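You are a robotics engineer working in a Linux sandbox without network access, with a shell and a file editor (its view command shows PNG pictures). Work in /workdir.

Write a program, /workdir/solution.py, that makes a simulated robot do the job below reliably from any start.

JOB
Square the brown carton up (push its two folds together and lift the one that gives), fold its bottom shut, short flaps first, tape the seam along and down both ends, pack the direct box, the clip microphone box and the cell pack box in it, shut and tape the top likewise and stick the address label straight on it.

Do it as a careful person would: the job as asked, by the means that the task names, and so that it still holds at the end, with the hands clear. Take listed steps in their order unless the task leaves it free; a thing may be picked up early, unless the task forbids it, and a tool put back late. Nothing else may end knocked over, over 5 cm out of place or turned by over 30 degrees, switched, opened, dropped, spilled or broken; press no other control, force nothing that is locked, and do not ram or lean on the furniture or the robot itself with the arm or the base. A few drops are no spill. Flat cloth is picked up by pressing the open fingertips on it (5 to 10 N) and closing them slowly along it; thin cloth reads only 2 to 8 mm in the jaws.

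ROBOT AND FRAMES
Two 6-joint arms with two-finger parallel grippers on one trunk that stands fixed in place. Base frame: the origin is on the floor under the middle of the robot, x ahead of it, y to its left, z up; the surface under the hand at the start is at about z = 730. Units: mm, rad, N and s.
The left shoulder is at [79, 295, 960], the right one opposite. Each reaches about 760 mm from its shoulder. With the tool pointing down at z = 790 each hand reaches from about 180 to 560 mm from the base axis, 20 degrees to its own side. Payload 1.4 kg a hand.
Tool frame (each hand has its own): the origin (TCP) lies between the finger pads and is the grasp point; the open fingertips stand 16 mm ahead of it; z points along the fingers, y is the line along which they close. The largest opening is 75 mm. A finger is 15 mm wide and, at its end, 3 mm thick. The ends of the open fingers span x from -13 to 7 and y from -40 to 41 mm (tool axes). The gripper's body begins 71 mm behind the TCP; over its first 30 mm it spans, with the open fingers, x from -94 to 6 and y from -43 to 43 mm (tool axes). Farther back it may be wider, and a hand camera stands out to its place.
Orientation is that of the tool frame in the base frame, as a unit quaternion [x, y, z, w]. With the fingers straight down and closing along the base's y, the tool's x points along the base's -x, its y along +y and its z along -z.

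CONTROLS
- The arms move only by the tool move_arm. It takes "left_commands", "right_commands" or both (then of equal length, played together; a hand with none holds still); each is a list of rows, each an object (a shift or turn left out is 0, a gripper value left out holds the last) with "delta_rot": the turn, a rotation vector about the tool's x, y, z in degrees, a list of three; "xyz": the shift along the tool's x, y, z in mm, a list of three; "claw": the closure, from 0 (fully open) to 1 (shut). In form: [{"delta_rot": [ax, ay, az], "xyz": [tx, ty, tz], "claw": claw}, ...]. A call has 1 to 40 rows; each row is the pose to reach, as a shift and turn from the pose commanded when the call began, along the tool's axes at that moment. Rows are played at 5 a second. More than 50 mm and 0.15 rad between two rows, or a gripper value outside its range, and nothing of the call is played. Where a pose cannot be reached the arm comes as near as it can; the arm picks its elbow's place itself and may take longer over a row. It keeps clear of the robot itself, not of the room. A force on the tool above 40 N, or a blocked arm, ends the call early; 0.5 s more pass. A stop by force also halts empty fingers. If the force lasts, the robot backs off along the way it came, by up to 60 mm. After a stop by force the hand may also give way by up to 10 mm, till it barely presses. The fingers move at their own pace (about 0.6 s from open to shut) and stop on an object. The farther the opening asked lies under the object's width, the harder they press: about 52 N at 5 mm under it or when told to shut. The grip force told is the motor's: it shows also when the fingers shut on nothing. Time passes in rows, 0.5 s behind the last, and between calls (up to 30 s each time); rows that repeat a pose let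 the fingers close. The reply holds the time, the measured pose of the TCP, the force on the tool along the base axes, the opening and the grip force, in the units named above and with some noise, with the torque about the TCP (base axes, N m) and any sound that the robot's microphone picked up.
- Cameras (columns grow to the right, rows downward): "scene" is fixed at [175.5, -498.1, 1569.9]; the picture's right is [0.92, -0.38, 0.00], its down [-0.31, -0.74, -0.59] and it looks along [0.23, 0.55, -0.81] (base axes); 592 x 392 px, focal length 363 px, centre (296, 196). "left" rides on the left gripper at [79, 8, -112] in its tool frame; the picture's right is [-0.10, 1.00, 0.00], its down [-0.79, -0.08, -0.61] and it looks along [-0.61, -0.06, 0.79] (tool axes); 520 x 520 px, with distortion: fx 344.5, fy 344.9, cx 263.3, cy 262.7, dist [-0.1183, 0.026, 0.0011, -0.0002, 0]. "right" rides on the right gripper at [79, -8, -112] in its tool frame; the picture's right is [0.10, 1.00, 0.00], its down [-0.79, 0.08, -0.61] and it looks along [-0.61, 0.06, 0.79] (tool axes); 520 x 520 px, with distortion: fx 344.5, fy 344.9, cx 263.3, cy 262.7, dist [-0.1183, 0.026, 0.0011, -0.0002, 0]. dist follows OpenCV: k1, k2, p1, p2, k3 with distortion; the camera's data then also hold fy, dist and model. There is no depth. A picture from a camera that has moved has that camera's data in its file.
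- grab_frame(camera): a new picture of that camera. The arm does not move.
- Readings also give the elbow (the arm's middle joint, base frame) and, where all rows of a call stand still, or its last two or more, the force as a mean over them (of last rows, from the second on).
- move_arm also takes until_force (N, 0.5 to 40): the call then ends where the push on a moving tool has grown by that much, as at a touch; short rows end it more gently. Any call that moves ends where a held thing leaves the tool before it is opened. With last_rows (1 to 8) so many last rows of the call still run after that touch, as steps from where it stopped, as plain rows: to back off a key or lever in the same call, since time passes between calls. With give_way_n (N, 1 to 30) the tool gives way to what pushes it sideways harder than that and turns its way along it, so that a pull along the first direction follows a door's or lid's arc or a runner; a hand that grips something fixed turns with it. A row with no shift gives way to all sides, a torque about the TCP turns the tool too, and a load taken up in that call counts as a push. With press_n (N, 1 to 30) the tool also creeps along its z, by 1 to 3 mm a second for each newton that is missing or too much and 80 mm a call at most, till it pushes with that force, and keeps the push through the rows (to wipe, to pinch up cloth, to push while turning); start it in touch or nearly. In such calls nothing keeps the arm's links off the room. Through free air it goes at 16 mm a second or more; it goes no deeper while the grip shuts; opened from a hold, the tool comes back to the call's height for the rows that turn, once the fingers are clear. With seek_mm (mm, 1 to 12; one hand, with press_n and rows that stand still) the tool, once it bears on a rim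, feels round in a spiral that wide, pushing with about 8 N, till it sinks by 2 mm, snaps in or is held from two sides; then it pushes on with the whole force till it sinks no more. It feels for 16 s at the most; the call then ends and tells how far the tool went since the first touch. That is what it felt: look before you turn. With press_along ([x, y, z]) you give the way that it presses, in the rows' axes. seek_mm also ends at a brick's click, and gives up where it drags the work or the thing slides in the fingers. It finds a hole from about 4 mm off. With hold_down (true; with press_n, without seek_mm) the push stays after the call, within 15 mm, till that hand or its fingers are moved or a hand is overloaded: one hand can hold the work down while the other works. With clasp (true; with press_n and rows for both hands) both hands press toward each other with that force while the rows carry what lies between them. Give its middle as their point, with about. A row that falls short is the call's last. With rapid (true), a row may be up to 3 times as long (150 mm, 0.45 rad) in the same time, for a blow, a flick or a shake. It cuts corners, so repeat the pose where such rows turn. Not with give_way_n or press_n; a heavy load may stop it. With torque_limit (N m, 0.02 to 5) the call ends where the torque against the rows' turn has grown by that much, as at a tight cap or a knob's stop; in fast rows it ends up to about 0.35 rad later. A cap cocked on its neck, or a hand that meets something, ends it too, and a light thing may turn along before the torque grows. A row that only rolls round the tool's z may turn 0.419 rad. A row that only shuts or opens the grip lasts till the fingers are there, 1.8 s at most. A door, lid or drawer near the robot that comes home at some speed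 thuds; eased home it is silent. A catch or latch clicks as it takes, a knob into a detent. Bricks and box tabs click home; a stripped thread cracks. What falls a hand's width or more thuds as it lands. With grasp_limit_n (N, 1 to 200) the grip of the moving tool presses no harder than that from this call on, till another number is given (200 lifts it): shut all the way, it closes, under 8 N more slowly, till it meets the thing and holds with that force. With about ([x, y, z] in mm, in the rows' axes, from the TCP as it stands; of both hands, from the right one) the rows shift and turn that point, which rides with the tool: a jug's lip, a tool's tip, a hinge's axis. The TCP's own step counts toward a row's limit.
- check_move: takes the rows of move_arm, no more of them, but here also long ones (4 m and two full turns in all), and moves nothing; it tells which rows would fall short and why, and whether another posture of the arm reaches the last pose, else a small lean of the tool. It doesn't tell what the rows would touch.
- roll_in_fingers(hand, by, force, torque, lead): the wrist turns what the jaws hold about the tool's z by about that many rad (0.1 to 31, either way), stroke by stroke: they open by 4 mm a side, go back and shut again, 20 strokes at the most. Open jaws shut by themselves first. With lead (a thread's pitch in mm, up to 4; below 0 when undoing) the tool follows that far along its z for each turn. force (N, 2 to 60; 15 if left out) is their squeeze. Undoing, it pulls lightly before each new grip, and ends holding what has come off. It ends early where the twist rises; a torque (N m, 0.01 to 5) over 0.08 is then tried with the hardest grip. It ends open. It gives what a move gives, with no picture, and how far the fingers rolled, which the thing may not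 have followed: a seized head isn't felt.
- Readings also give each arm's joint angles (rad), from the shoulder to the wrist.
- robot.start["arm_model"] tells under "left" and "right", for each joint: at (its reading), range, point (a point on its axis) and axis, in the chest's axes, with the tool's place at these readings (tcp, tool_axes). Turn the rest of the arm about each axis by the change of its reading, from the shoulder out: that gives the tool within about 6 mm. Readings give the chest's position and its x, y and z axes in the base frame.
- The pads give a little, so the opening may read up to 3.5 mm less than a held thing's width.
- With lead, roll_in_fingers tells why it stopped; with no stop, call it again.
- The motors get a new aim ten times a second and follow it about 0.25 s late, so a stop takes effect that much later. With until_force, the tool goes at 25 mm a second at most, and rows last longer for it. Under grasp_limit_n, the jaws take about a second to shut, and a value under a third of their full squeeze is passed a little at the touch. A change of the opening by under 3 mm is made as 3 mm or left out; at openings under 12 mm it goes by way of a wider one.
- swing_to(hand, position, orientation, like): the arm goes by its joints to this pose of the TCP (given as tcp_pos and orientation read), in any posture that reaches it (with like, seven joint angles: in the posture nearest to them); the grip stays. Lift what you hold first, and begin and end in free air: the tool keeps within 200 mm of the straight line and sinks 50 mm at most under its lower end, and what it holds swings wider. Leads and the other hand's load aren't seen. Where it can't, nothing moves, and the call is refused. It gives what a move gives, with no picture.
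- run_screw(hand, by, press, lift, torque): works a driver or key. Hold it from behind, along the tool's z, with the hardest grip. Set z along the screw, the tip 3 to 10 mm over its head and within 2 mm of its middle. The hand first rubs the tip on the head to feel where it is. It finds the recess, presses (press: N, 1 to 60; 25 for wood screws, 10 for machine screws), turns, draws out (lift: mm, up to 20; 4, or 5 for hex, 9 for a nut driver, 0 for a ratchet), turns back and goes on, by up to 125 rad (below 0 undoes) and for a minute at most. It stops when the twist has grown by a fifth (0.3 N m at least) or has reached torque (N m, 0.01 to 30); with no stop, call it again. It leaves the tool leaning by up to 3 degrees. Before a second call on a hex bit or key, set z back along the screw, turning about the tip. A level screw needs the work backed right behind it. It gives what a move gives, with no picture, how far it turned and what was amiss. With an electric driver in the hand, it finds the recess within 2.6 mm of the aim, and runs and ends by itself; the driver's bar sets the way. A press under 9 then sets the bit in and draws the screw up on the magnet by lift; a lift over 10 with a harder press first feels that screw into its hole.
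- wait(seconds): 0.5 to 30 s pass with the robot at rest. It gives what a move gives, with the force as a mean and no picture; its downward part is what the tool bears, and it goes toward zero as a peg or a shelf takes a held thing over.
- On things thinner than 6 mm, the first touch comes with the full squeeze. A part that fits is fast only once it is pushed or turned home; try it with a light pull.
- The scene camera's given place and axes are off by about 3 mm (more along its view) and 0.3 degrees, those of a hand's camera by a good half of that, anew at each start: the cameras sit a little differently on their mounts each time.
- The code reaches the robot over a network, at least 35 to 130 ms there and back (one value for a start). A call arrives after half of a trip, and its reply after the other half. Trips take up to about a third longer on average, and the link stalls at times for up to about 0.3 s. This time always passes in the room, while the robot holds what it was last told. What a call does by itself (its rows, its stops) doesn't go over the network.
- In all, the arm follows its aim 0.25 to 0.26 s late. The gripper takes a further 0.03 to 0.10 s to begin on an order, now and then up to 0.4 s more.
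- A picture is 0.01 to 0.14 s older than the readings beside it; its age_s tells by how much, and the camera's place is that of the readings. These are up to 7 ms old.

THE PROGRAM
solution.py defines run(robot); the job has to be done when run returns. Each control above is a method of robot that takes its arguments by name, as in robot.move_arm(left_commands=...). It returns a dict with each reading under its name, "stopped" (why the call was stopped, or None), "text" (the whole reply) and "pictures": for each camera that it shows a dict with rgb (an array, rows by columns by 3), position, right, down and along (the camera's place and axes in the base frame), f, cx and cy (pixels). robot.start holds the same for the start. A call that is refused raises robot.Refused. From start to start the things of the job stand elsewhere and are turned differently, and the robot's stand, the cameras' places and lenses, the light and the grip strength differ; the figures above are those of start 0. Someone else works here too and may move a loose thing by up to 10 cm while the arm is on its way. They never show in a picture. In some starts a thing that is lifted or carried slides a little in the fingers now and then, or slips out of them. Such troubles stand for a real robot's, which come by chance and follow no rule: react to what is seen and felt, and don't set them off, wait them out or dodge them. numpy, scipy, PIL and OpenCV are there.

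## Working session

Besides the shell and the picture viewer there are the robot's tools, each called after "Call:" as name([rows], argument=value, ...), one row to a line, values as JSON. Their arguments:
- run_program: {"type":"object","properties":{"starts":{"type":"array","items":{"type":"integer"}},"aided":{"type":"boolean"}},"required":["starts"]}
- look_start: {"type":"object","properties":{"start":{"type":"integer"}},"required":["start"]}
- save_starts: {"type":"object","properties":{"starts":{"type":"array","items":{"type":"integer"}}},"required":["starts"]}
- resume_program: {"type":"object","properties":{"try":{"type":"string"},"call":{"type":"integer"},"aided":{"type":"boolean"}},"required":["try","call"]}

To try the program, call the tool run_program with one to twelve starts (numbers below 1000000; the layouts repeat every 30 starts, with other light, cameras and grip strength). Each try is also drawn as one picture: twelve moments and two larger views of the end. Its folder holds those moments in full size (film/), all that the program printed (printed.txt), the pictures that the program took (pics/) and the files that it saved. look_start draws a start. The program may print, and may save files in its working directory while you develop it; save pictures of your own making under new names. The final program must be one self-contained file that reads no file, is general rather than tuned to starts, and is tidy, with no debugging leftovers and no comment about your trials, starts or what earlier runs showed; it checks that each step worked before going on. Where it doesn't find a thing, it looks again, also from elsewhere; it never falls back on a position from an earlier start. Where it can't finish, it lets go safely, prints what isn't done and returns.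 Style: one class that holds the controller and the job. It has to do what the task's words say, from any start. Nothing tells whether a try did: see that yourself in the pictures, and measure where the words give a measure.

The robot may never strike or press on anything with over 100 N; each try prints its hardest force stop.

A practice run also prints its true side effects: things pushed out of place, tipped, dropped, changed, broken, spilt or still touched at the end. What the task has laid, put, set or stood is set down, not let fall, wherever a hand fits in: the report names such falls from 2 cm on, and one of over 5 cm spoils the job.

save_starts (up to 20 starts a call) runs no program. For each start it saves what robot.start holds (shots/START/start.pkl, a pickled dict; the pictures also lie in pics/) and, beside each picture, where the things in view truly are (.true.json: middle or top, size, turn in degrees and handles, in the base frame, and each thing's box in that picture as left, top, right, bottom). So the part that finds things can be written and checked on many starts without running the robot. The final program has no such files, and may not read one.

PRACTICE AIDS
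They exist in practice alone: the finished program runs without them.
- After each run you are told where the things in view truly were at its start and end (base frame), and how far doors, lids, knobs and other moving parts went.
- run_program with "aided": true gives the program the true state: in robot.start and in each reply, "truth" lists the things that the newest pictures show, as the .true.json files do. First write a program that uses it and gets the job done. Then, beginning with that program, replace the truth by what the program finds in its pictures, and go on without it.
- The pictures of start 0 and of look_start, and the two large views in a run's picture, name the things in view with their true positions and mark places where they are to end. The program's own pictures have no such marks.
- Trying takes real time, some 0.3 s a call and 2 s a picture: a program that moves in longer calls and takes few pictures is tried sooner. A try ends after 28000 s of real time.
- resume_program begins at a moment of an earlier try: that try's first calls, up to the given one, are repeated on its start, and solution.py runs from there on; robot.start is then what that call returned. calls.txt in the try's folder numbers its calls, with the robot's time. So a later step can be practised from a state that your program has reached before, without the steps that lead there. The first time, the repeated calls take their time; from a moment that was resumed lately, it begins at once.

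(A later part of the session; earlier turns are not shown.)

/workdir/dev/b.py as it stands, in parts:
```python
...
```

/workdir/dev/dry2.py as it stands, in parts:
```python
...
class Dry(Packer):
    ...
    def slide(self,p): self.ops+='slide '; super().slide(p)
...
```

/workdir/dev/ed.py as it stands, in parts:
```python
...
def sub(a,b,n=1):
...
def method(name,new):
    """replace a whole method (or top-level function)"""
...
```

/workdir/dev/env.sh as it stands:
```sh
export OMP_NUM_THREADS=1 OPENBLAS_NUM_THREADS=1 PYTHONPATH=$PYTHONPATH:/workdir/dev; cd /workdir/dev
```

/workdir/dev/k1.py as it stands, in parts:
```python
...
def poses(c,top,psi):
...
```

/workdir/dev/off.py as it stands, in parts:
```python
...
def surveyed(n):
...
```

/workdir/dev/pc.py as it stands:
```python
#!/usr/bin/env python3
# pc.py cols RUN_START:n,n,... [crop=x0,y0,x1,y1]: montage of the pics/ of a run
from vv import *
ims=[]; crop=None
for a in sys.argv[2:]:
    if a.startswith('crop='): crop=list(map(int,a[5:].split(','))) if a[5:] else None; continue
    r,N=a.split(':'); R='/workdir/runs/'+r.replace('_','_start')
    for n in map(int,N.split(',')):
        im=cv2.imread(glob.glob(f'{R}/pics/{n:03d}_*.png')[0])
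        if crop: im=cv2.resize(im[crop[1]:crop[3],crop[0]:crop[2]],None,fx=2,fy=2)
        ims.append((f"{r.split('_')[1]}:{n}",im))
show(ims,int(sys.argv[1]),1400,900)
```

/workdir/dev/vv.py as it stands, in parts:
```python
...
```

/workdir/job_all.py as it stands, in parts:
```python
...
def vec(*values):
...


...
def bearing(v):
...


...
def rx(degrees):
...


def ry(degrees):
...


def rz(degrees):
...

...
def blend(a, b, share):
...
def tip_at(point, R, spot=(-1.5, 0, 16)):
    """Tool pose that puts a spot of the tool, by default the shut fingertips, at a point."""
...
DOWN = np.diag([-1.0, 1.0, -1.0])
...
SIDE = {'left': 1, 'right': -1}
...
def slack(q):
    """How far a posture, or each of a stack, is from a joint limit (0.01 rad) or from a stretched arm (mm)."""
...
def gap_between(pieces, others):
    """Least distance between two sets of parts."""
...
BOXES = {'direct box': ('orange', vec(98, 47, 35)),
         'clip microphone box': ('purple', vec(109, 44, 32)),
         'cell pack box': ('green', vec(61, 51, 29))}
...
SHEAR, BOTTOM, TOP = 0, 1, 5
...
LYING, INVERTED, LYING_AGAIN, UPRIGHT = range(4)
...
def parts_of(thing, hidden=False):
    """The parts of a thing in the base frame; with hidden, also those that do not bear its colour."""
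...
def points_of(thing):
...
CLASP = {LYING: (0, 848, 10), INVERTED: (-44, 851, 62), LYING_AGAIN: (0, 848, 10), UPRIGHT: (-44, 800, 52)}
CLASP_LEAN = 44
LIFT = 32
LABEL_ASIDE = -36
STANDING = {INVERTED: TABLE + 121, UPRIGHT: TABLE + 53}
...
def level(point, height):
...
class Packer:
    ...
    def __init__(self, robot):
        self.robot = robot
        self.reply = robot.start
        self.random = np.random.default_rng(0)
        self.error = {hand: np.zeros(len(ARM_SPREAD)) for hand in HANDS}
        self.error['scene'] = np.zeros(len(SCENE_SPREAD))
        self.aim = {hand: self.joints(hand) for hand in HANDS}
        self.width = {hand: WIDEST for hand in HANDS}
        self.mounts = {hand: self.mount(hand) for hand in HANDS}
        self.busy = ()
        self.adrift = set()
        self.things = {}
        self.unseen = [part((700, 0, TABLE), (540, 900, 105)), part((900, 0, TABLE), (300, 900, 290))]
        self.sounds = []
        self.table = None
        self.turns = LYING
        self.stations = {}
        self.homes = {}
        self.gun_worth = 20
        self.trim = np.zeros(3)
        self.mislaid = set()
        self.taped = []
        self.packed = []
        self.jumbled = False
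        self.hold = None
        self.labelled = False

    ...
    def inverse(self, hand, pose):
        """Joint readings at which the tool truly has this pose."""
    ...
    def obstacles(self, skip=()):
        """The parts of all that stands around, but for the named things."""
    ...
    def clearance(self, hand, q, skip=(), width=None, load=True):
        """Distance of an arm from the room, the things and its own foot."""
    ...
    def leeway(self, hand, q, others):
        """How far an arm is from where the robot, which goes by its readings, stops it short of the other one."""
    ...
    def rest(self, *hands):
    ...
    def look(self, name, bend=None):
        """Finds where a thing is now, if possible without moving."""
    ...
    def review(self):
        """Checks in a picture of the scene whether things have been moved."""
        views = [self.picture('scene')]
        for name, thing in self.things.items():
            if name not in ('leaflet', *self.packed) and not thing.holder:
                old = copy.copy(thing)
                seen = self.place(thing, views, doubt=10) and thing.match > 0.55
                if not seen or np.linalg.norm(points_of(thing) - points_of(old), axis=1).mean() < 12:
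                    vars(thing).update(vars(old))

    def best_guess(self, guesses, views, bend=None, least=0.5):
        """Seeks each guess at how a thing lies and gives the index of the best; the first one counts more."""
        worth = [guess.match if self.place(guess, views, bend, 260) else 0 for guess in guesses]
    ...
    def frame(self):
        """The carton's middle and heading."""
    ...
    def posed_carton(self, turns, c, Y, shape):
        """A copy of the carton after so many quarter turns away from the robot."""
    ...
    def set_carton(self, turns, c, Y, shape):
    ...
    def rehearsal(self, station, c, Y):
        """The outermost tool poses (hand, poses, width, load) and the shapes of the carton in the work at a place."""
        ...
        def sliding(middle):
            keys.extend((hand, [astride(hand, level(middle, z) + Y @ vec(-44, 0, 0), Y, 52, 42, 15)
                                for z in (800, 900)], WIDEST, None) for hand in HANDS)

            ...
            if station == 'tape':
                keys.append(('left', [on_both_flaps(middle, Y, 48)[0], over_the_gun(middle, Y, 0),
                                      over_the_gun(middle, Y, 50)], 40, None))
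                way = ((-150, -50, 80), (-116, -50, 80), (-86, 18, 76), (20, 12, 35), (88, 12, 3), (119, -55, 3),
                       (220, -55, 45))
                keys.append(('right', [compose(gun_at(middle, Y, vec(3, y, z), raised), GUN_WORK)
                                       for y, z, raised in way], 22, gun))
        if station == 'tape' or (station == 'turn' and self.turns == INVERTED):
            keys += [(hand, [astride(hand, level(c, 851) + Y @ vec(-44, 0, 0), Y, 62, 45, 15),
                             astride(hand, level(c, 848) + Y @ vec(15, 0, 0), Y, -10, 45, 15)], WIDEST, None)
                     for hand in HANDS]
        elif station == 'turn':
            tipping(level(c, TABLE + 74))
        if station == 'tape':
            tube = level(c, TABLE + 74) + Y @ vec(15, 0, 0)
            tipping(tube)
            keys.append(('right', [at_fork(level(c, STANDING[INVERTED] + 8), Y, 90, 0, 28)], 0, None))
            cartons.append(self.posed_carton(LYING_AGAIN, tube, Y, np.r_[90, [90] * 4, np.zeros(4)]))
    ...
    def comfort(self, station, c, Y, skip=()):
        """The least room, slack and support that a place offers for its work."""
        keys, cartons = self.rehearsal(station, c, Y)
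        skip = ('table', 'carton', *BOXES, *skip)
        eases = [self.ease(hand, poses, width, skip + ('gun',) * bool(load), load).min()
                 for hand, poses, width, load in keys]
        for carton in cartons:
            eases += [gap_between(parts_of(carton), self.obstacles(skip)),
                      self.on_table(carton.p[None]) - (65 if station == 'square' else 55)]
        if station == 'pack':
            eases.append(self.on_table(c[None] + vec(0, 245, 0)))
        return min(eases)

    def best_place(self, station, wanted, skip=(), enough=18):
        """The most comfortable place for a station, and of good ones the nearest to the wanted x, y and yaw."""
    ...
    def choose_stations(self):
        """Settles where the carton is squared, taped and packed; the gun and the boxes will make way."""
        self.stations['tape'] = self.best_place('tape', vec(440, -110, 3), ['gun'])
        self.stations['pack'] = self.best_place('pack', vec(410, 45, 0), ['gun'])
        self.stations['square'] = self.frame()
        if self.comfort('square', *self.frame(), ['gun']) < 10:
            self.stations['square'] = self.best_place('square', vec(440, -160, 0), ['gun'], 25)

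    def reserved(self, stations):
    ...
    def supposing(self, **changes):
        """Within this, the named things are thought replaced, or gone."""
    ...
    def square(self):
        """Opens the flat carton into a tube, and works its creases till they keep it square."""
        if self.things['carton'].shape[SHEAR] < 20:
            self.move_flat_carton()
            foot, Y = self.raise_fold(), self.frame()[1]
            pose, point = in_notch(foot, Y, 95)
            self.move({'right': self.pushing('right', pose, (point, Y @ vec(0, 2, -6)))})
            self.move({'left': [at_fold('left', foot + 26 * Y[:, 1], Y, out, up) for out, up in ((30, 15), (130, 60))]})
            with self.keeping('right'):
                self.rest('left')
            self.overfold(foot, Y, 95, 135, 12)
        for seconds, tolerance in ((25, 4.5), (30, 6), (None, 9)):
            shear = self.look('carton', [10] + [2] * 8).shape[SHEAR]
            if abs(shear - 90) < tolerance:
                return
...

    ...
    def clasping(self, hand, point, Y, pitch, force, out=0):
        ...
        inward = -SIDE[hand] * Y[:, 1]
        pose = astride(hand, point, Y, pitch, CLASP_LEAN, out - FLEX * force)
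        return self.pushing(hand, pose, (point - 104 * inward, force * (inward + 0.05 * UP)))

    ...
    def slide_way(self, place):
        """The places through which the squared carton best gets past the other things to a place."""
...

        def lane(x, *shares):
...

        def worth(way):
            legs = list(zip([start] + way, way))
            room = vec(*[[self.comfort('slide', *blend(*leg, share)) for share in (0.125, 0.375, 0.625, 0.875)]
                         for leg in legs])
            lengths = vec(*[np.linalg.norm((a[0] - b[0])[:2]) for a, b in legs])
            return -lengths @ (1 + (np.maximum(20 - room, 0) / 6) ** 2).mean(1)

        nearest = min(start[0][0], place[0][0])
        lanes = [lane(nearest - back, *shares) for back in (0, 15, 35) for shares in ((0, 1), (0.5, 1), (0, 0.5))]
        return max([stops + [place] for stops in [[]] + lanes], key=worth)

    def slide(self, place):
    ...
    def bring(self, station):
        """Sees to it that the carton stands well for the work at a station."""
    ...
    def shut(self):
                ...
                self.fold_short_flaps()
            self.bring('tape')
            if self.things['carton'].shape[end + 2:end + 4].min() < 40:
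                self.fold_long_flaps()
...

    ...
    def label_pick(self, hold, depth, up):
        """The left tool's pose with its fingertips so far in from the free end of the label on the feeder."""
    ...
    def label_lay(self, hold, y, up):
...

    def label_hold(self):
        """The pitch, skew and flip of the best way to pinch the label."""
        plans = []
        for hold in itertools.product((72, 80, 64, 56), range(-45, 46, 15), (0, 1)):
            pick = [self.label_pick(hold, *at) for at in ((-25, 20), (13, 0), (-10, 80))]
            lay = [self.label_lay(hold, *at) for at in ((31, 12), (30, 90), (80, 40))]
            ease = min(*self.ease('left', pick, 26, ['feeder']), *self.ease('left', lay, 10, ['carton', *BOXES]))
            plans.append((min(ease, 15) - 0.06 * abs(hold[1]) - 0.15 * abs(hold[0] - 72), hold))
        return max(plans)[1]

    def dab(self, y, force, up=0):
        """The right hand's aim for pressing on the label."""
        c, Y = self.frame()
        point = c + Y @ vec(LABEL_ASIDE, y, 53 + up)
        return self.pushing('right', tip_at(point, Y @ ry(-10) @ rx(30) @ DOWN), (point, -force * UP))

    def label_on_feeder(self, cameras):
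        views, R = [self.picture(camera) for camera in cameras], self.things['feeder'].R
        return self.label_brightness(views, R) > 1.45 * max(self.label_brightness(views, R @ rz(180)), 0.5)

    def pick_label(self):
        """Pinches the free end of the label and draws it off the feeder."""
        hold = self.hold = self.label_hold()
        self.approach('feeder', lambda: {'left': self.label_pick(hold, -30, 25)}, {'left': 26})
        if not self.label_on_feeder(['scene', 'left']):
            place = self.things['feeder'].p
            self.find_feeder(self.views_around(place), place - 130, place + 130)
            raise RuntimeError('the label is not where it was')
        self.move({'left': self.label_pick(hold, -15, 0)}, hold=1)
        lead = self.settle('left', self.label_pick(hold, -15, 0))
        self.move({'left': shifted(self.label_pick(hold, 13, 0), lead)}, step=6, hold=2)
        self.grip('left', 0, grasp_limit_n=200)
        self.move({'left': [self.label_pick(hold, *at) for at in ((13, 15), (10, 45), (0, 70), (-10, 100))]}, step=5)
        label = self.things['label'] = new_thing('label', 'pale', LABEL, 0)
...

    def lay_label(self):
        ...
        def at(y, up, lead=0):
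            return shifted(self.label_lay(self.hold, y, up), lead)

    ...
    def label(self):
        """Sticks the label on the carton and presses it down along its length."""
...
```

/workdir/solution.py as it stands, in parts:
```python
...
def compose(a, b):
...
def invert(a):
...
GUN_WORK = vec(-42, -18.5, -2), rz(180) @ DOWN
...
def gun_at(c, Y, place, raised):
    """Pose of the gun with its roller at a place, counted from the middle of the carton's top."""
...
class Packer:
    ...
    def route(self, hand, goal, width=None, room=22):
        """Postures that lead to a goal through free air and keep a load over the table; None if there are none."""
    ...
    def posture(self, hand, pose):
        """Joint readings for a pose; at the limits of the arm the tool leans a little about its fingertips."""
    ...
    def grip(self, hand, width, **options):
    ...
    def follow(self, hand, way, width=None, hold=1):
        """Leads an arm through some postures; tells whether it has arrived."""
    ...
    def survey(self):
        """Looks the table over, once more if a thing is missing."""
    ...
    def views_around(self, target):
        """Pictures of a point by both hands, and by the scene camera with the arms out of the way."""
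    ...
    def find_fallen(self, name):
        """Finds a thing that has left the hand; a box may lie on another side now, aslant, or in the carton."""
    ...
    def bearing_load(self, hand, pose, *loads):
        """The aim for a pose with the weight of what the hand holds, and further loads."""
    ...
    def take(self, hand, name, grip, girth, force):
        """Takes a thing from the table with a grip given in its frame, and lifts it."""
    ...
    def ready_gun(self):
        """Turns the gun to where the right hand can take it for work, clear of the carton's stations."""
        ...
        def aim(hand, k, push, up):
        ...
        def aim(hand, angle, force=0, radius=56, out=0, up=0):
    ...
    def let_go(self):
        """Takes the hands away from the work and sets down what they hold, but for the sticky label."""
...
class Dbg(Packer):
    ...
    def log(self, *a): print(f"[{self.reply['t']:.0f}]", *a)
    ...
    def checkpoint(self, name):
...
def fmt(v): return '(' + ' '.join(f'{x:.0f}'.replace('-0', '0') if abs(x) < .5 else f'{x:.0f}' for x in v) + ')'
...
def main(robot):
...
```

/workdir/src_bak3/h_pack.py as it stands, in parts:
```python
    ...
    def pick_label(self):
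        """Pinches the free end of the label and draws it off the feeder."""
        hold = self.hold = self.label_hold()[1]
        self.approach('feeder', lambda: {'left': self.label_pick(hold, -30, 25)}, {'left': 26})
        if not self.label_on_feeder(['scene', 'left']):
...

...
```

```bash
cd /workdir; . dev/env.sh; cat > /tmp/e.py <<'E'
from ed import *
method('astride','''
def astride(hand, point, Y, pitch, out):
    """An open hand whose lower pad faces an end wall, level with a point of the carton's middle plane.

    Close to the robot the hand leans more, so that its camera keeps clear.
    """
    s = SIDE[hand]
    for lean in range(44, 67):
        p, R = tip_at(point + Y @ vec(0, s * (104 + out), 0), Y @ ry(-pitch) @ rx(-s * lean) @ DOWN,
                      (-1.5, s * 37.5, 16))
        if (p + R @ vec(79, 8 * s, -112))[0] > 210:
            break
    return p, R
''')
sub("CLASP_LEAN = 44\n","")
sub("Y, pitch, CLASP_LEAN, out","Y, pitch, out",2)
sub("Y, 52, 42, 15)","Y, 52, 15)")
sub("Y, 62, 45, 15)","Y, 62, 15)")
sub("Y, -10, 45, 15)","Y, -10, 15)")
sub("eases += [gap_between(parts_of(carton), self.obstacles(skip)),","eases += [gap_between(parts_of(carton), self.obstacles(skip)) - 8 * (station == 'slide'),")
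sub("""            legs = list(zip([start] + way, way))
            room = vec(*[[self.comfort('slide', *blend(*leg, share)) for share in (0.125, 0.375, 0.625, 0.875)]
                         for leg in legs])
            lengths = vec(*[np.linalg.norm((a[0] - b[0])[:2]) for a, b in legs])
            return -lengths @ (1 + (np.maximum(20 - room, 0) / 6) ** 2).mean(1)
""","""            cost = 0
            for a, b in zip([start] + way, way):
                length = np.linalg.norm((a[0] - b[0])[:2])
                shares = np.linspace(0, 1, 2 + int(length / 12))
                room = vec(*[self.comfort('slide', *blend(a, b, share)) for share in shares])
                cost += length * (1 + (np.maximum(20 - room, 0) / 6) ** 2).mean()
            return -cost
""")
sub("""        self.stations['square'] = self.frame()
        if self.comfort('square', *self.frame(), ['gun']) < 10:
            self.stations['square'] = self.best_place('square', vec(440, -160, 0), ['gun'], 25)
""","""        if self.things['carton'].shape[SHEAR] < 20:
            self.stations['square'] = self.frame()
            if self.comfort('square', *self.frame(), ['gun']) < 10:
                self.stations['square'] = self.best_place('square', vec(440, -160, 0), ['gun'], 25)
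""")
sub("""                if not seen or np.linalg.norm(points_of(thing) - points_of(old), axis=1).mean() < 12:
                    vars(thing).update(vars(old))
""","""                if not seen or np.linalg.norm(points_of(thing) - points_of(old), axis=1).mean() < 12:
                    vars(thing).update(vars(old))
                elif name == 'feeder':
                    self.choose_stations()
""")
method('label_hold','''
    def label_hold(self):
        """The worth of the best way to pinch the label, and its pitch, skew and flip; a failed way is worth less."""
        plans = []
        for hold in itertools.product((72, 80, 64, 56), range(-45, 46, 15), (0, 1)):
            pick = [self.label_pick(hold, *at) for at in ((-30, 25), (-15, 0), (13, 0), (-10, 80))]
            lay = [self.label_lay(hold, *at) for at in ((31, 12), (30, 90), (80, 40))]
            ease = min(*self.ease('left', pick, 26, ['feeder']), *self.ease('left', lay, 10, ['carton', *BOXES]))
            plans.append((min(ease, 15) - 0.06 * abs(hold[1]) - 0.15 * abs(hold[0] - 72)
                          - 3 * self.holds.count(hold), hold))
        return max(plans)

    def make_way_to_label(self):
        """Slides the carton aside if it keeps the left hand from the label."""
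        carton = self.look('carton')
        (c, Y), heading = self.frame(), self.stations['tape'][1]

        def worth(place):
            with self.supposing(carton=self.posed_carton(UPRIGHT, *place, carton.shape)):
                dabs = self.ease('right', [self.dab(-60, 0, 60), self.dab(38, 0)], 0, ['carton', *BOXES])
                return min(self.label_hold()[0], *dabs)

        now = worth((c, Y))
        if now < 8:
            places = [(self.stations['tape'][0] + vec(x, y, 0), heading) for x in (0, -25) for y in range(-90, 151, 30)]
            plans = [(min(worth(place), self.comfort('slide', *place)) - 0.015 * np.linalg.norm(place[0] - c), place)
                     for place in places]
            best, place = max(plans, key=lambda plan: plan[0])
            if best > now + 2:
                self.slide(place)
                self.rest('right')
                self.look('carton')
''')
sub("hold = self.hold = self.label_hold()","hold = self.label_hold()[1]\n        self.holds.append(hold)")
sub("self.label_lay(self.hold, y, up)","self.label_lay(self.holds[-1], y, up)")
sub("self.hold = None","self.holds = []")
sub("""                self.bring('tape')
                self.pick_label()""","""                self.make_way_to_label()
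                self.pick_label()""")
E
python3 /tmp/e.py; grep -n "CLASP_LEAN\|self\.hold\b" ../src/*.py; cat dry2.py; cat > /tmp/p.py <<'E'
from off import *
for R in sorted(glob.glob(f'/workdir/runs/S_start*'),key=lambda r:int(r.split('start')[-1])%30)[int(sys.argv[1])::2]:
    n=int(R.split('start')[-1]); P=surveyed(n); P.choose_stations()
    o=f'{n%30} '+' '.join(f"{k}({c[0]:.0f} {c[1]:.0f} {bearing(Y[:,0]):.0f}){P.comfort(k,c,Y,['gun']):.0f}" for k,(c,Y) in P.stations.items() if k!='square')
    c,Y=P.stations['tape']; P.set_carton(UPRIGHT,level(c,STANDING[UPRIGHT]),Y,np.r_[90,[90]*4,0,0,0,0])
    for b in BOXES: del P.things[b]
    P.things['gun'].p=vec(430,-480,759); P.things['gun'].R=rz(70)
    t=time.process_time(); way=P.slide_way(P.stations['pack']); t=time.process_time()-t; g=[];e=[]
    for a,b in zip([P.frame()]+way,way):
        for s in np.linspace(0,1,15):
            cc,YY=blend(a,b,s); g.append(gap_between(parts_of(P.rehearsal('slide',cc,YY)[1][0]),parts_of(P.things['feeder']))); e.append(P.comfort('slide',cc,YY))
    o+=f' slide x{min(w[0][0] for w in way):.0f} gap{min(g):.0f} c{min(e):.0f} {t:.1f}s'
    P.set_carton(UPRIGHT,level(c,STANDING[UPRIGHT]),Y,np.r_[90,[90]*8]); w,h=P.label_hold(); o+=f' label {w:.0f}{h}'
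    P.look=lambda n:P.things[n]; P.rest=lambda *a:0; P.slide=lambda pl:P.set_carton(UPRIGHT,*pl,P.things['carton'].shape)
    t=time.process_time(); P.make_way_to_label(); t=time.process_time()-t
    if np.linalg.norm((P.frame()[0]-c)[:2])>1: w,h=P.label_hold(); o+=f' -> {P.frame()[0][:2]} {w:.0f}{h} {t:.0f}s'
    print(o,flush=True)
E
(python3 /tmp/p.py 0 > /tmp/o0 & python3 /tmp/p.py 1 > /tmp/o1; wait); sort -n /tmp/o0 /tmp/o1
```

```text
# kinematic dry run of the whole job from saved surveys: python3 dry2.py 'RUNGLOB' [-v]
from off import *
import traceback
V='-v' in sys.argv
STAGES='take set_down drag raise_fold overfold square tip_by_flap tip_by_clasp slide fold_short_flaps fold_long_flaps bend_flaps_out hold_flaps lay_tape tape pack_box pick_label lay_label label'.split()
def fmt(c,Y): return f"({c[0]:.0f},{c[1]:.0f},{bearing(Y[:,0]):.0f})"
class Dry(Packer):
    def joints(self,hand): return self.aim[hand] if hasattr(self,'worst') else super().joints(hand)
    def where(self): return next((f.name for f in traceback.extract_stack()[::-1] if f.name in STAGES),'-')
    def call(self,*a,**k):
        for t in self.things.values():
            if t.holder: t.p,t.R=compose(self.pose(t.holder),t.grip)
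    def note(self,key,v): self.worst[key]=min(self.worst.get(key,99),v)
    def play(self,postures,width=None,hold=0,**o):
        w=self.where(); n=len(next(iter(postures.values())))
        Q={h:np.array(postures[h]) if h in postures else np.tile(self.aim[h],(n,1)) for h in HANDS}
        for h in postures:
            self.aim[h]=postures[h][-1]
            if width and h in width: self.width[h]=float(np.atleast_1d(width[h])[-1])
            if traceback.extract_stack()[-2].name=='move':
                held=[t.name for t in self.things.values() if t.holder]
                skip=['table','carton',*self.packed]+(['feeder'] if w=='pick_label' else [])+([min([t for t in self.things.values() if t.name in('gun',*BOXES)],key=lambda t:np.linalg.norm(t.p-self.pose(h)[0])).name] if w in('take','set_down','drag') else [])
                cl=self.clearance(h,Q[h],skip); q=Q[h][cl.argmin()]; who=''
                if cl.min()<3:
                    B=self.balls(h,q); G={t.name[:3]:gaps(B,parts_of(t,True)) for t in self.things.values() if t.name not in skip and not t.holder}; G['plat']=gaps(B,PLATFORM); G['self']=cl.min()+.01; who=min(G,key=G.get)
                self.note(w+':'+h[0]+'c'+who,cl.min()+5)
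        self.note(w+':arms',ball_gaps(self.balls('left',Q['left'],load=None),self.balls('right',Q['right'],load=None)).min()+ARMS)
        self.call()
    def posture(self,hand,pose):
        s=slack(self.inverse(hand,pose)); self.note(self.where()+":"+hand[0]+"s",s+6)
        return super().posture(hand,pose)
    def glance(self,*a,**k): return True
    def review(self): pass
    def seek(self,n,b=None): return self.things[n]
    def anchor(self,h): pass
    def back_off(self,h): pass
    def find_carton(self): pass
    def check_grip(self,hand): pass
    def in_carton(self,n): return True
    def label_on_feeder(self,c): return len(c)>1
    def label_on_carton(self): return 0,0
    def holding(self,*a): return True
    def heard(self,s,since): return s=='rip' or self.things['gun'].p[1]>self.frame()[0][1]+200
    def lagging(self,*a): return 0
    def seat_in_folds(self):
        self.approach('carton', lambda: {hand: at_fold(hand, *self.frame(), 10, 60) for hand in HANDS}, FOLD_WIDTH)
        self.move_both(lambda h:at_fold(h,*self.frame(),0,FOLD_HEIGHT[h]),()); self.edge={hand: Packer.spot(self,hand, FOLD_SPOT[hand]) for hand in HANDS}; return self.edge
    def spot(self,h,*a): return self.edge[h] if self.where()=='raise_fold' else super().spot(h,*a)
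    def take(self,hand,name,*a): self.ops+=hand[0]+name[0]+name[1]+' '; return super().take(hand,name,*a)
    def slide(self,p): self.ops+='slide '; super().slide(p)
    def tip_by_flap(self,p): self.ops+='fork '; super().tip_by_flap(p)
    def drag(self,n,w,h,f): self.ops+='d'+(fmt(*w[-1]) if n=='carton' else list(h)[0][0]+n[:2]+str((w[-1][0]-w[0][0])[:2].round())); return super().drag(n,w,h,f)
    def __getattr__(self,k): raise AttributeError(k)
ARMS=25
def one(R):
    class Rb: start=pickle.load(open(R+'/start.pkl','rb')); Refused=KeyError
    P=Dry(Rb); P.worst={}; P.ops=''; P.reply={**P.reply,'right_width':3,'left_width':3,'left_gripper_force':0,'right_gripper_force':0}
    P.error,P.things,P.table,T=pickle.load(open(R+'/survey.pkl','rb')); P.unseen=[part(P.table.p+P.table.R@vec(780,0,0),(100,1500,900),P.table.R)]
    upgrade(P); P.aim={h:P.resting(h) for h in HANDS}; t=time.process_time(); o=''
    for name,step in P.steps()[1:]+[('',P.finish)]:
        try: step()
        except RuntimeError as e: o=f" FAIL {e} {[f.name for f in traceback.extract_tb(e.__traceback__)[1:]]}"; break
    return f"{R.split('start')[-1]:>2} {time.process_time()-t:.0f}s "+' '.join(k[0]+fmt(*v) for k,v in P.stations.items())+' '+P.ops*V+' '.join(f'{k}{v:.0f}' for k,v in P.worst.items() if v<(8 if V else 0))+o
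if __name__=='__main__':
    from multiprocessing import Pool
    RR=sorted([r for r in glob.glob('/workdir/runs/'+sys.argv[1]) if glob.glob(r+'/survey.pkl')],key=lambda r:int(r.split('start')[-1])%30)
    for o in (map(one,RR) if len(RR)<2 else Pool(2).imap(one,RR)): print(o,flush=True)
0 tape(422 -146 -3)3 pack(419 45 0)19 slide x419 gap61 c19 1.2s label 11(56, 15, 0)
1 tape(422 -137 -3)8 pack(419 36 0)18 slide x419 gap110 c19 1.2s label 15(72, 0, 0)
2 tape(422 -119 -3)4 pack(410 45 0)20 slide x410 gap106 c17 1.2s label 15(72, 0, 0)
3 tape(422 -146 -3)1 pack(419 45 0)19 slide x419 gap201 c20 1.2s label 14(72, 15, 0)
4 tape(422 -146 -6)8 pack(437 45 0)20 slide x437 gap111 c19 1.3s label 15(72, 0, 0)
5 tape(440 -128 3)2 pack(410 45 0)21 slide x410 gap138 c22 1.3s label 14(72, 15, 0)
6 tape(422 -128 -3)5 pack(410 45 0)19 slide x410 gap117 c20 1.3s label 15(72, 0, 0)
7 tape(422 -128 -3)8 pack(410 45 0)18 slide x410 gap118 c14 1.3s label 15(72, 0, 0)
8 tape(413 -137 -3)5 pack(410 45 0)19 slide x410 gap160 c18 1.2s label 14(72, 15, 0)
9 tape(422 -119 -3)5 pack(410 45 0)18 slide x410 gap188 c16 1.1s label 15(72, 0, 0)
10 tape(413 -137 -3)4 pack(410 45 0)21 slide x410 gap135 c17 1.2s label 15(72, 0, 0)
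11 tape(431 -128 -3)6 pack(419 36 0)18 slide x419 gap156 c19 1.1s label 15(72, 0, 0)
12 tape(413 -128 -3)5 pack(374 18 3)10 slide x374 gap39 c5 1.3s label 14(64, 0, 0)
13 tape(431 -128 -3)9 pack(428 27 0)21 slide x428 gap194 c19 1.0s label 12(56, 15, 0)
14 tape(440 -119 0)7 pack(419 9 0)19 slide x419 gap54 c11 1.0s label 11(72, 15, 0)
15 tape(431 -128 -3)10 pack(428 45 0)19 slide x428 gap176 c19 1.1s label 15(72, 0, 0)
16 tape(431 -119 0)6 pack(419 45 0)18 slide x419 gap96 c19 1.1s label 15(72, 0, 0)
17 tape(422 -128 -3)10 pack(419 36 0)18 slide x419 gap64 c14 1.0s label 10(64, 15, 0)
18 tape(413 -128 -3)3 pack(410 45 0)22 slide x410 gap135 c18 1.2s label 15(72, 0, 0)
19 tape(422 -128 -3)7 pack(419 45 0)18 slide x419 gap220 c19 1.2s label 15(72, 0, 0)
20 tape(422 -128 -3)7 pack(419 45 0)20 slide x419 gap89 c19 1.1s label 14(72, 15, 0)
21 tape(422 -119 -3)5 pack(428 45 0)20 slide x428 gap157 c14 1.1s label -7(56, 15, 0) -> [ 422. -179.] 12(56, 15, 0) 2s
22 tape(440 -110 3)-7 pack(455 45 0)3 slide x455 gap196 c-6 1.2s label 15(72, 0, 0)
23 tape(422 -119 -3)5 pack(392 36 3)14 slide x377 gap17 c7 1.2s label 15(72, 0, 0)
24 tape(422 -128 -3)1 pack(410 36 0)18 slide x410 gap154 c22 1.1s label 12(56, 15, 0)
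25 tape(413 -128 -3)5 pack(410 45 0)22 slide x410 gap118 c13 1.2s label 11(56, 15, 0)
26 tape(440 -128 3)3 pack(410 45 0)21 slide x410 gap107 c22 1.3s label 15(72, 0, 0)
27 tape(431 -128 -3)9 pack(428 45 0)19 slide x428 gap148 c20 1.1s label 15(72, 0, 0)
28 tape(413 -146 -3)2 pack(410 45 0)20 slide x410 gap120 c18 1.2s label 15(72, 0, 0)
29 tape(422 -137 -3)4 pack(419 45 0)20 slide x419 gap176 c20 1.2s label 10(72, 15, 0)
```

```bash
cd /workdir; . dev/env.sh; cat > /tmp/p.py <<'E'
from off import *
for L in (23,12):
    R=[r for r in glob.glob(f'/workdir/runs/S_start*') if int(r.split('start')[-1])%30==L][0]; n=int(R.split('start')[-1])
    P=surveyed(n); P.choose_stations()
    c,Y=P.stations['tape']
    P.set_carton(UPRIGHT,level(c,STANDING[UPRIGHT]),Y,np.r_[90,[90]*4,0,0,0,0])
    for b in BOXES: del P.things[b]
    way=P.slide_way(P.stations['pack']); st=P.frame()
    for a,b in zip([st]+way,way):
        for s in np.linspace(0,1,5):
            c,Y=blend(a,b,s); keys,cartons=P.rehearsal('slide',c,Y)
            q={h:P.inverse(h,poses[0]) for h,poses,w,l in keys}
            print(c[:2],round(bearing(Y[:,0])),round(P.comfort('slide',c,Y)),'gap',round(gap_between(parts_of(cartons[0]),parts_of(P.things['feeder']))),round(gap_between(parts_of(cartons[0]),P.obstacles(('table','carton')))),'leeway',round(float(P.leeway('left',q['left'],q['right']))),[round(float(slack(x))) for x in q.values()],[round(float(P.clearance(h,x,('carton',),75))) for h,x in q.items()])
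E
python3 /tmp/p.py
```

```text
[ 422. -119.] -3 19 gap 34 34 leeway 48 [60, 19] [51, 34]
[410.8 -99.6] -2 14 gap 23 23 leeway 48 [51, 14] [38, 25]
[399.5 -80.2] -1 10 gap 18 18 leeway 47 [41, 10] [25, 16]
[388.2 -60.9] -1 11 gap 31 31 leeway 57 [32, 11] [13, 14]
[377.  -41.5] 0 12 gap 43 29 leeway 78 [23, 12] [13, 13]
[377.  -41.5] 0 12 gap 43 29 leeway 78 [23, 12] [13, 13]
[377.  -22.1] 1 12 gap 44 30 leeway 78 [20, 12] [13, 13]
[377.   -2.8] 2 13 gap 44 31 leeway 77 [18, 14] [13, 13]
[377.   16.6] 2 13 gap 43 31 leeway 77 [16, 17] [13, 13]
[377.  36.] 3 13 gap 42 30 leeway 77 [16, 20] [13, 14]
[377.  36.] 3 13 gap 42 30 leeway 77 [16, 20] [13, 14]
[380.8  36. ] 3 13 gap 39 27 leeway 70 [15, 22] [13, 14]
[384.5  36. ] 3 13 gap 35 23 leeway 63 [15, 23] [13, 14]
[388.2  36. ] 3 11 gap 31 19 leeway 59 [14, 25] [13, 18]
[392.  36.] 3 7 gap 28 15 leeway 56 [14, 26] [14, 22]
[ 413. -128.] -3 11 gap 94 94 leeway 50 [60, 11] [43, 25]
[ 403.2 -109.8] -2 7 gap 78 78 leeway 50 [51, 7] [31, 17]
[393.5 -91.5] -1 6 gap 63 63 leeway 54 [42, 6] [19, 13]
[383.8 -73.2] -1 7 gap 50 50 leeway 67 [32, 7] [14, 14]
[374. -55.] 0 9 gap 44 44 leeway 83 [21, 9] [14, 14]
[374. -55.] 0 9 gap 44 44 leeway 83 [21, 9] [14, 14]
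[374.  -36.8] 1 8 gap 39 39 leeway 82 [17, 8] [14, 14]
[374.  -18.5] 2 9 gap 39 26 leeway 81 [14, 9] [14, 14]
[374.   -0.2] 2 7 gap 40 15 leeway 78 [14, 11] [13, 14]
[374.  18.] 3 8 gap 40 16 leeway 74 [15, 13] [10, 13]
[374.  18.] 3 8 gap 40 16 leeway 74 [15, 13] [10, 13]
[374.  18.] 3 8 gap 40 16 leeway 74 [15, 13] [10, 13]
[374.  18.] 3 8 gap 40 16 leeway 74 [15, 13] [10, 13]
[374.  18.] 3 8 gap 40 16 leeway 74 [15, 13] [10, 13]
[374.  18.] 3 8 gap 40 16 leeway 74 [15, 13] [10, 13]
```

```bash
cd /workdir; . dev/env.sh; ls /workdir/runs/097_start118/pics | grep png | sed 's/.png//' | awk -F_ '$1>=215 && $1<=290' | tr '\n' ' '
```

```text
221_scene 222_left 223_right 226_scene 227_right 237_scene 239_scene 240_right 246_right 254_scene 256_left 259_right 261_scene 264_scene 266_left 269_right 271_scene 274_scene 276_left 279_right 281_scene 284_scene 286_right 288_scene 
```

```bash
cd /workdir; . dev/env.sh; python3 - <<'E'
from ed import *
sub("""        lanes = [lane(nearest - back, *shares) for back in (0, 15, 35) for shares in ((0, 1), (0.5, 1), (0, 0.5))]
""","""        lanes = [lane(nearest - back, *shares) for back in (0, 15, 35)
                 for shares in ((0, 1), (0.25, 1), (0.5, 1), (0, 0.75), (0, 0.5))]
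""")
E
python3 pc.py 3 097_118:254,256,259,261,266,269
```

```text
(no output)
```

View /workdir/view/a.png

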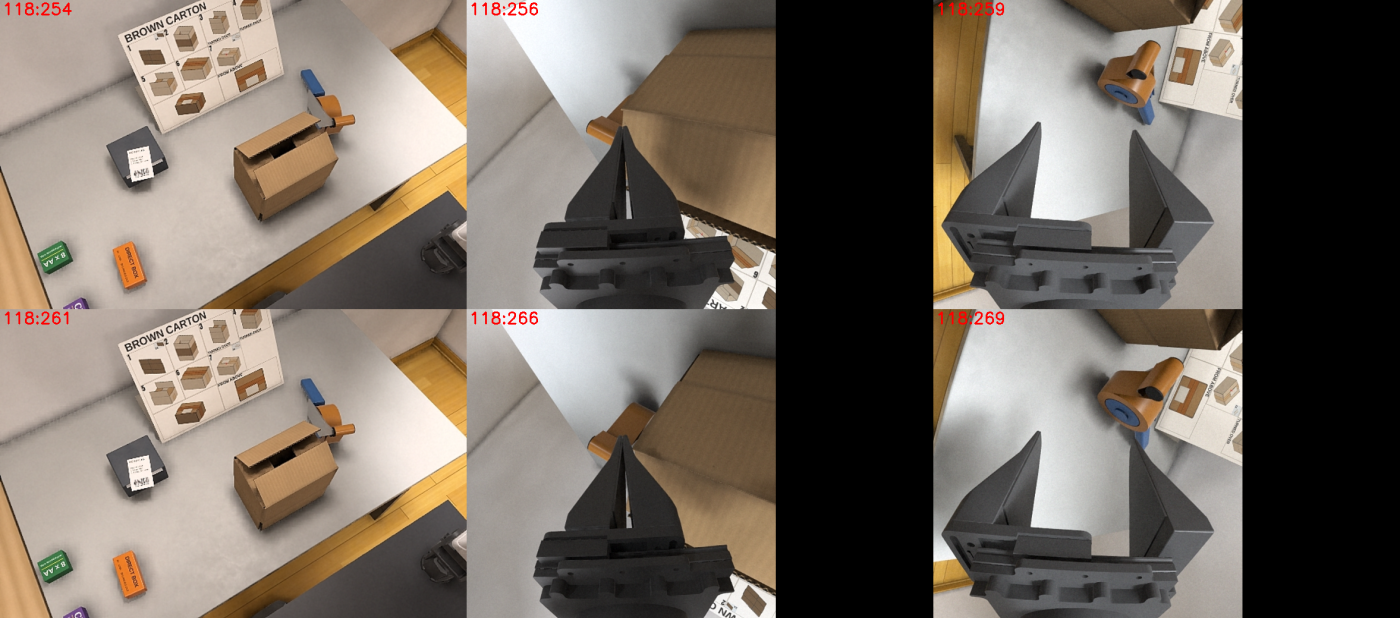

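```bash
cd /workdir; cat > dev/t9.py <<'E'
def run(robot):
    d = main(robot)
    rng = np.random.default_rng(int(robot.start['pictures']['scene']['rgb'].astype(int).sum()))
    d.survey(); d.choose_stations(); d.ready_gun()
    for k in range(4):
        gun = d.take('right', 'gun', GUN_WORK, 22, 200)
        c = vec(430, -290, rng.choice([783, 851]))
        goal = d.posture('right', d.bearing_load('right', compose(gun_at(c, rz(0), vec(2, -190, -20), 75), invert(gun.grip))))
        way = d.route('right', goal); prev = ([d.aim['right']] + way)[-2]; frac = rng.uniform(0.75, 1)
        d.follow('right', way[:-1] + [prev + frac * (way[-1] - prev)], hold=0)
        d.grip('right', 50); d.let_go()
        n = d.npic + 1; views = d.views_around(gun.p); t = d.seen.get('blue tape gun') or d.truth.get('blue tape gun')
        d.log('DROP', f'{frac:.2f} z{c[2]:.0f}', 'views', n, d.npic, fmt(gun.p), {k: t.get(k) for k in ('centre', 'yaw', 'tilt', 'foot_top_z', 'handles')})
        d.checkpoint(f'd{k}')
        if t['tilt'] > 20 or t['centre'][2] < 700: break
        try: d.find_fallen('gun'); d.mislaid.clear(); d.ready_gun()
        except RuntimeError as e: d.log(e); break
E
python3 dev/b.py t9; python3 -c "import ast;ast.parse(open('/workdir/solution.py').read())"
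```

```text
(no output)
```

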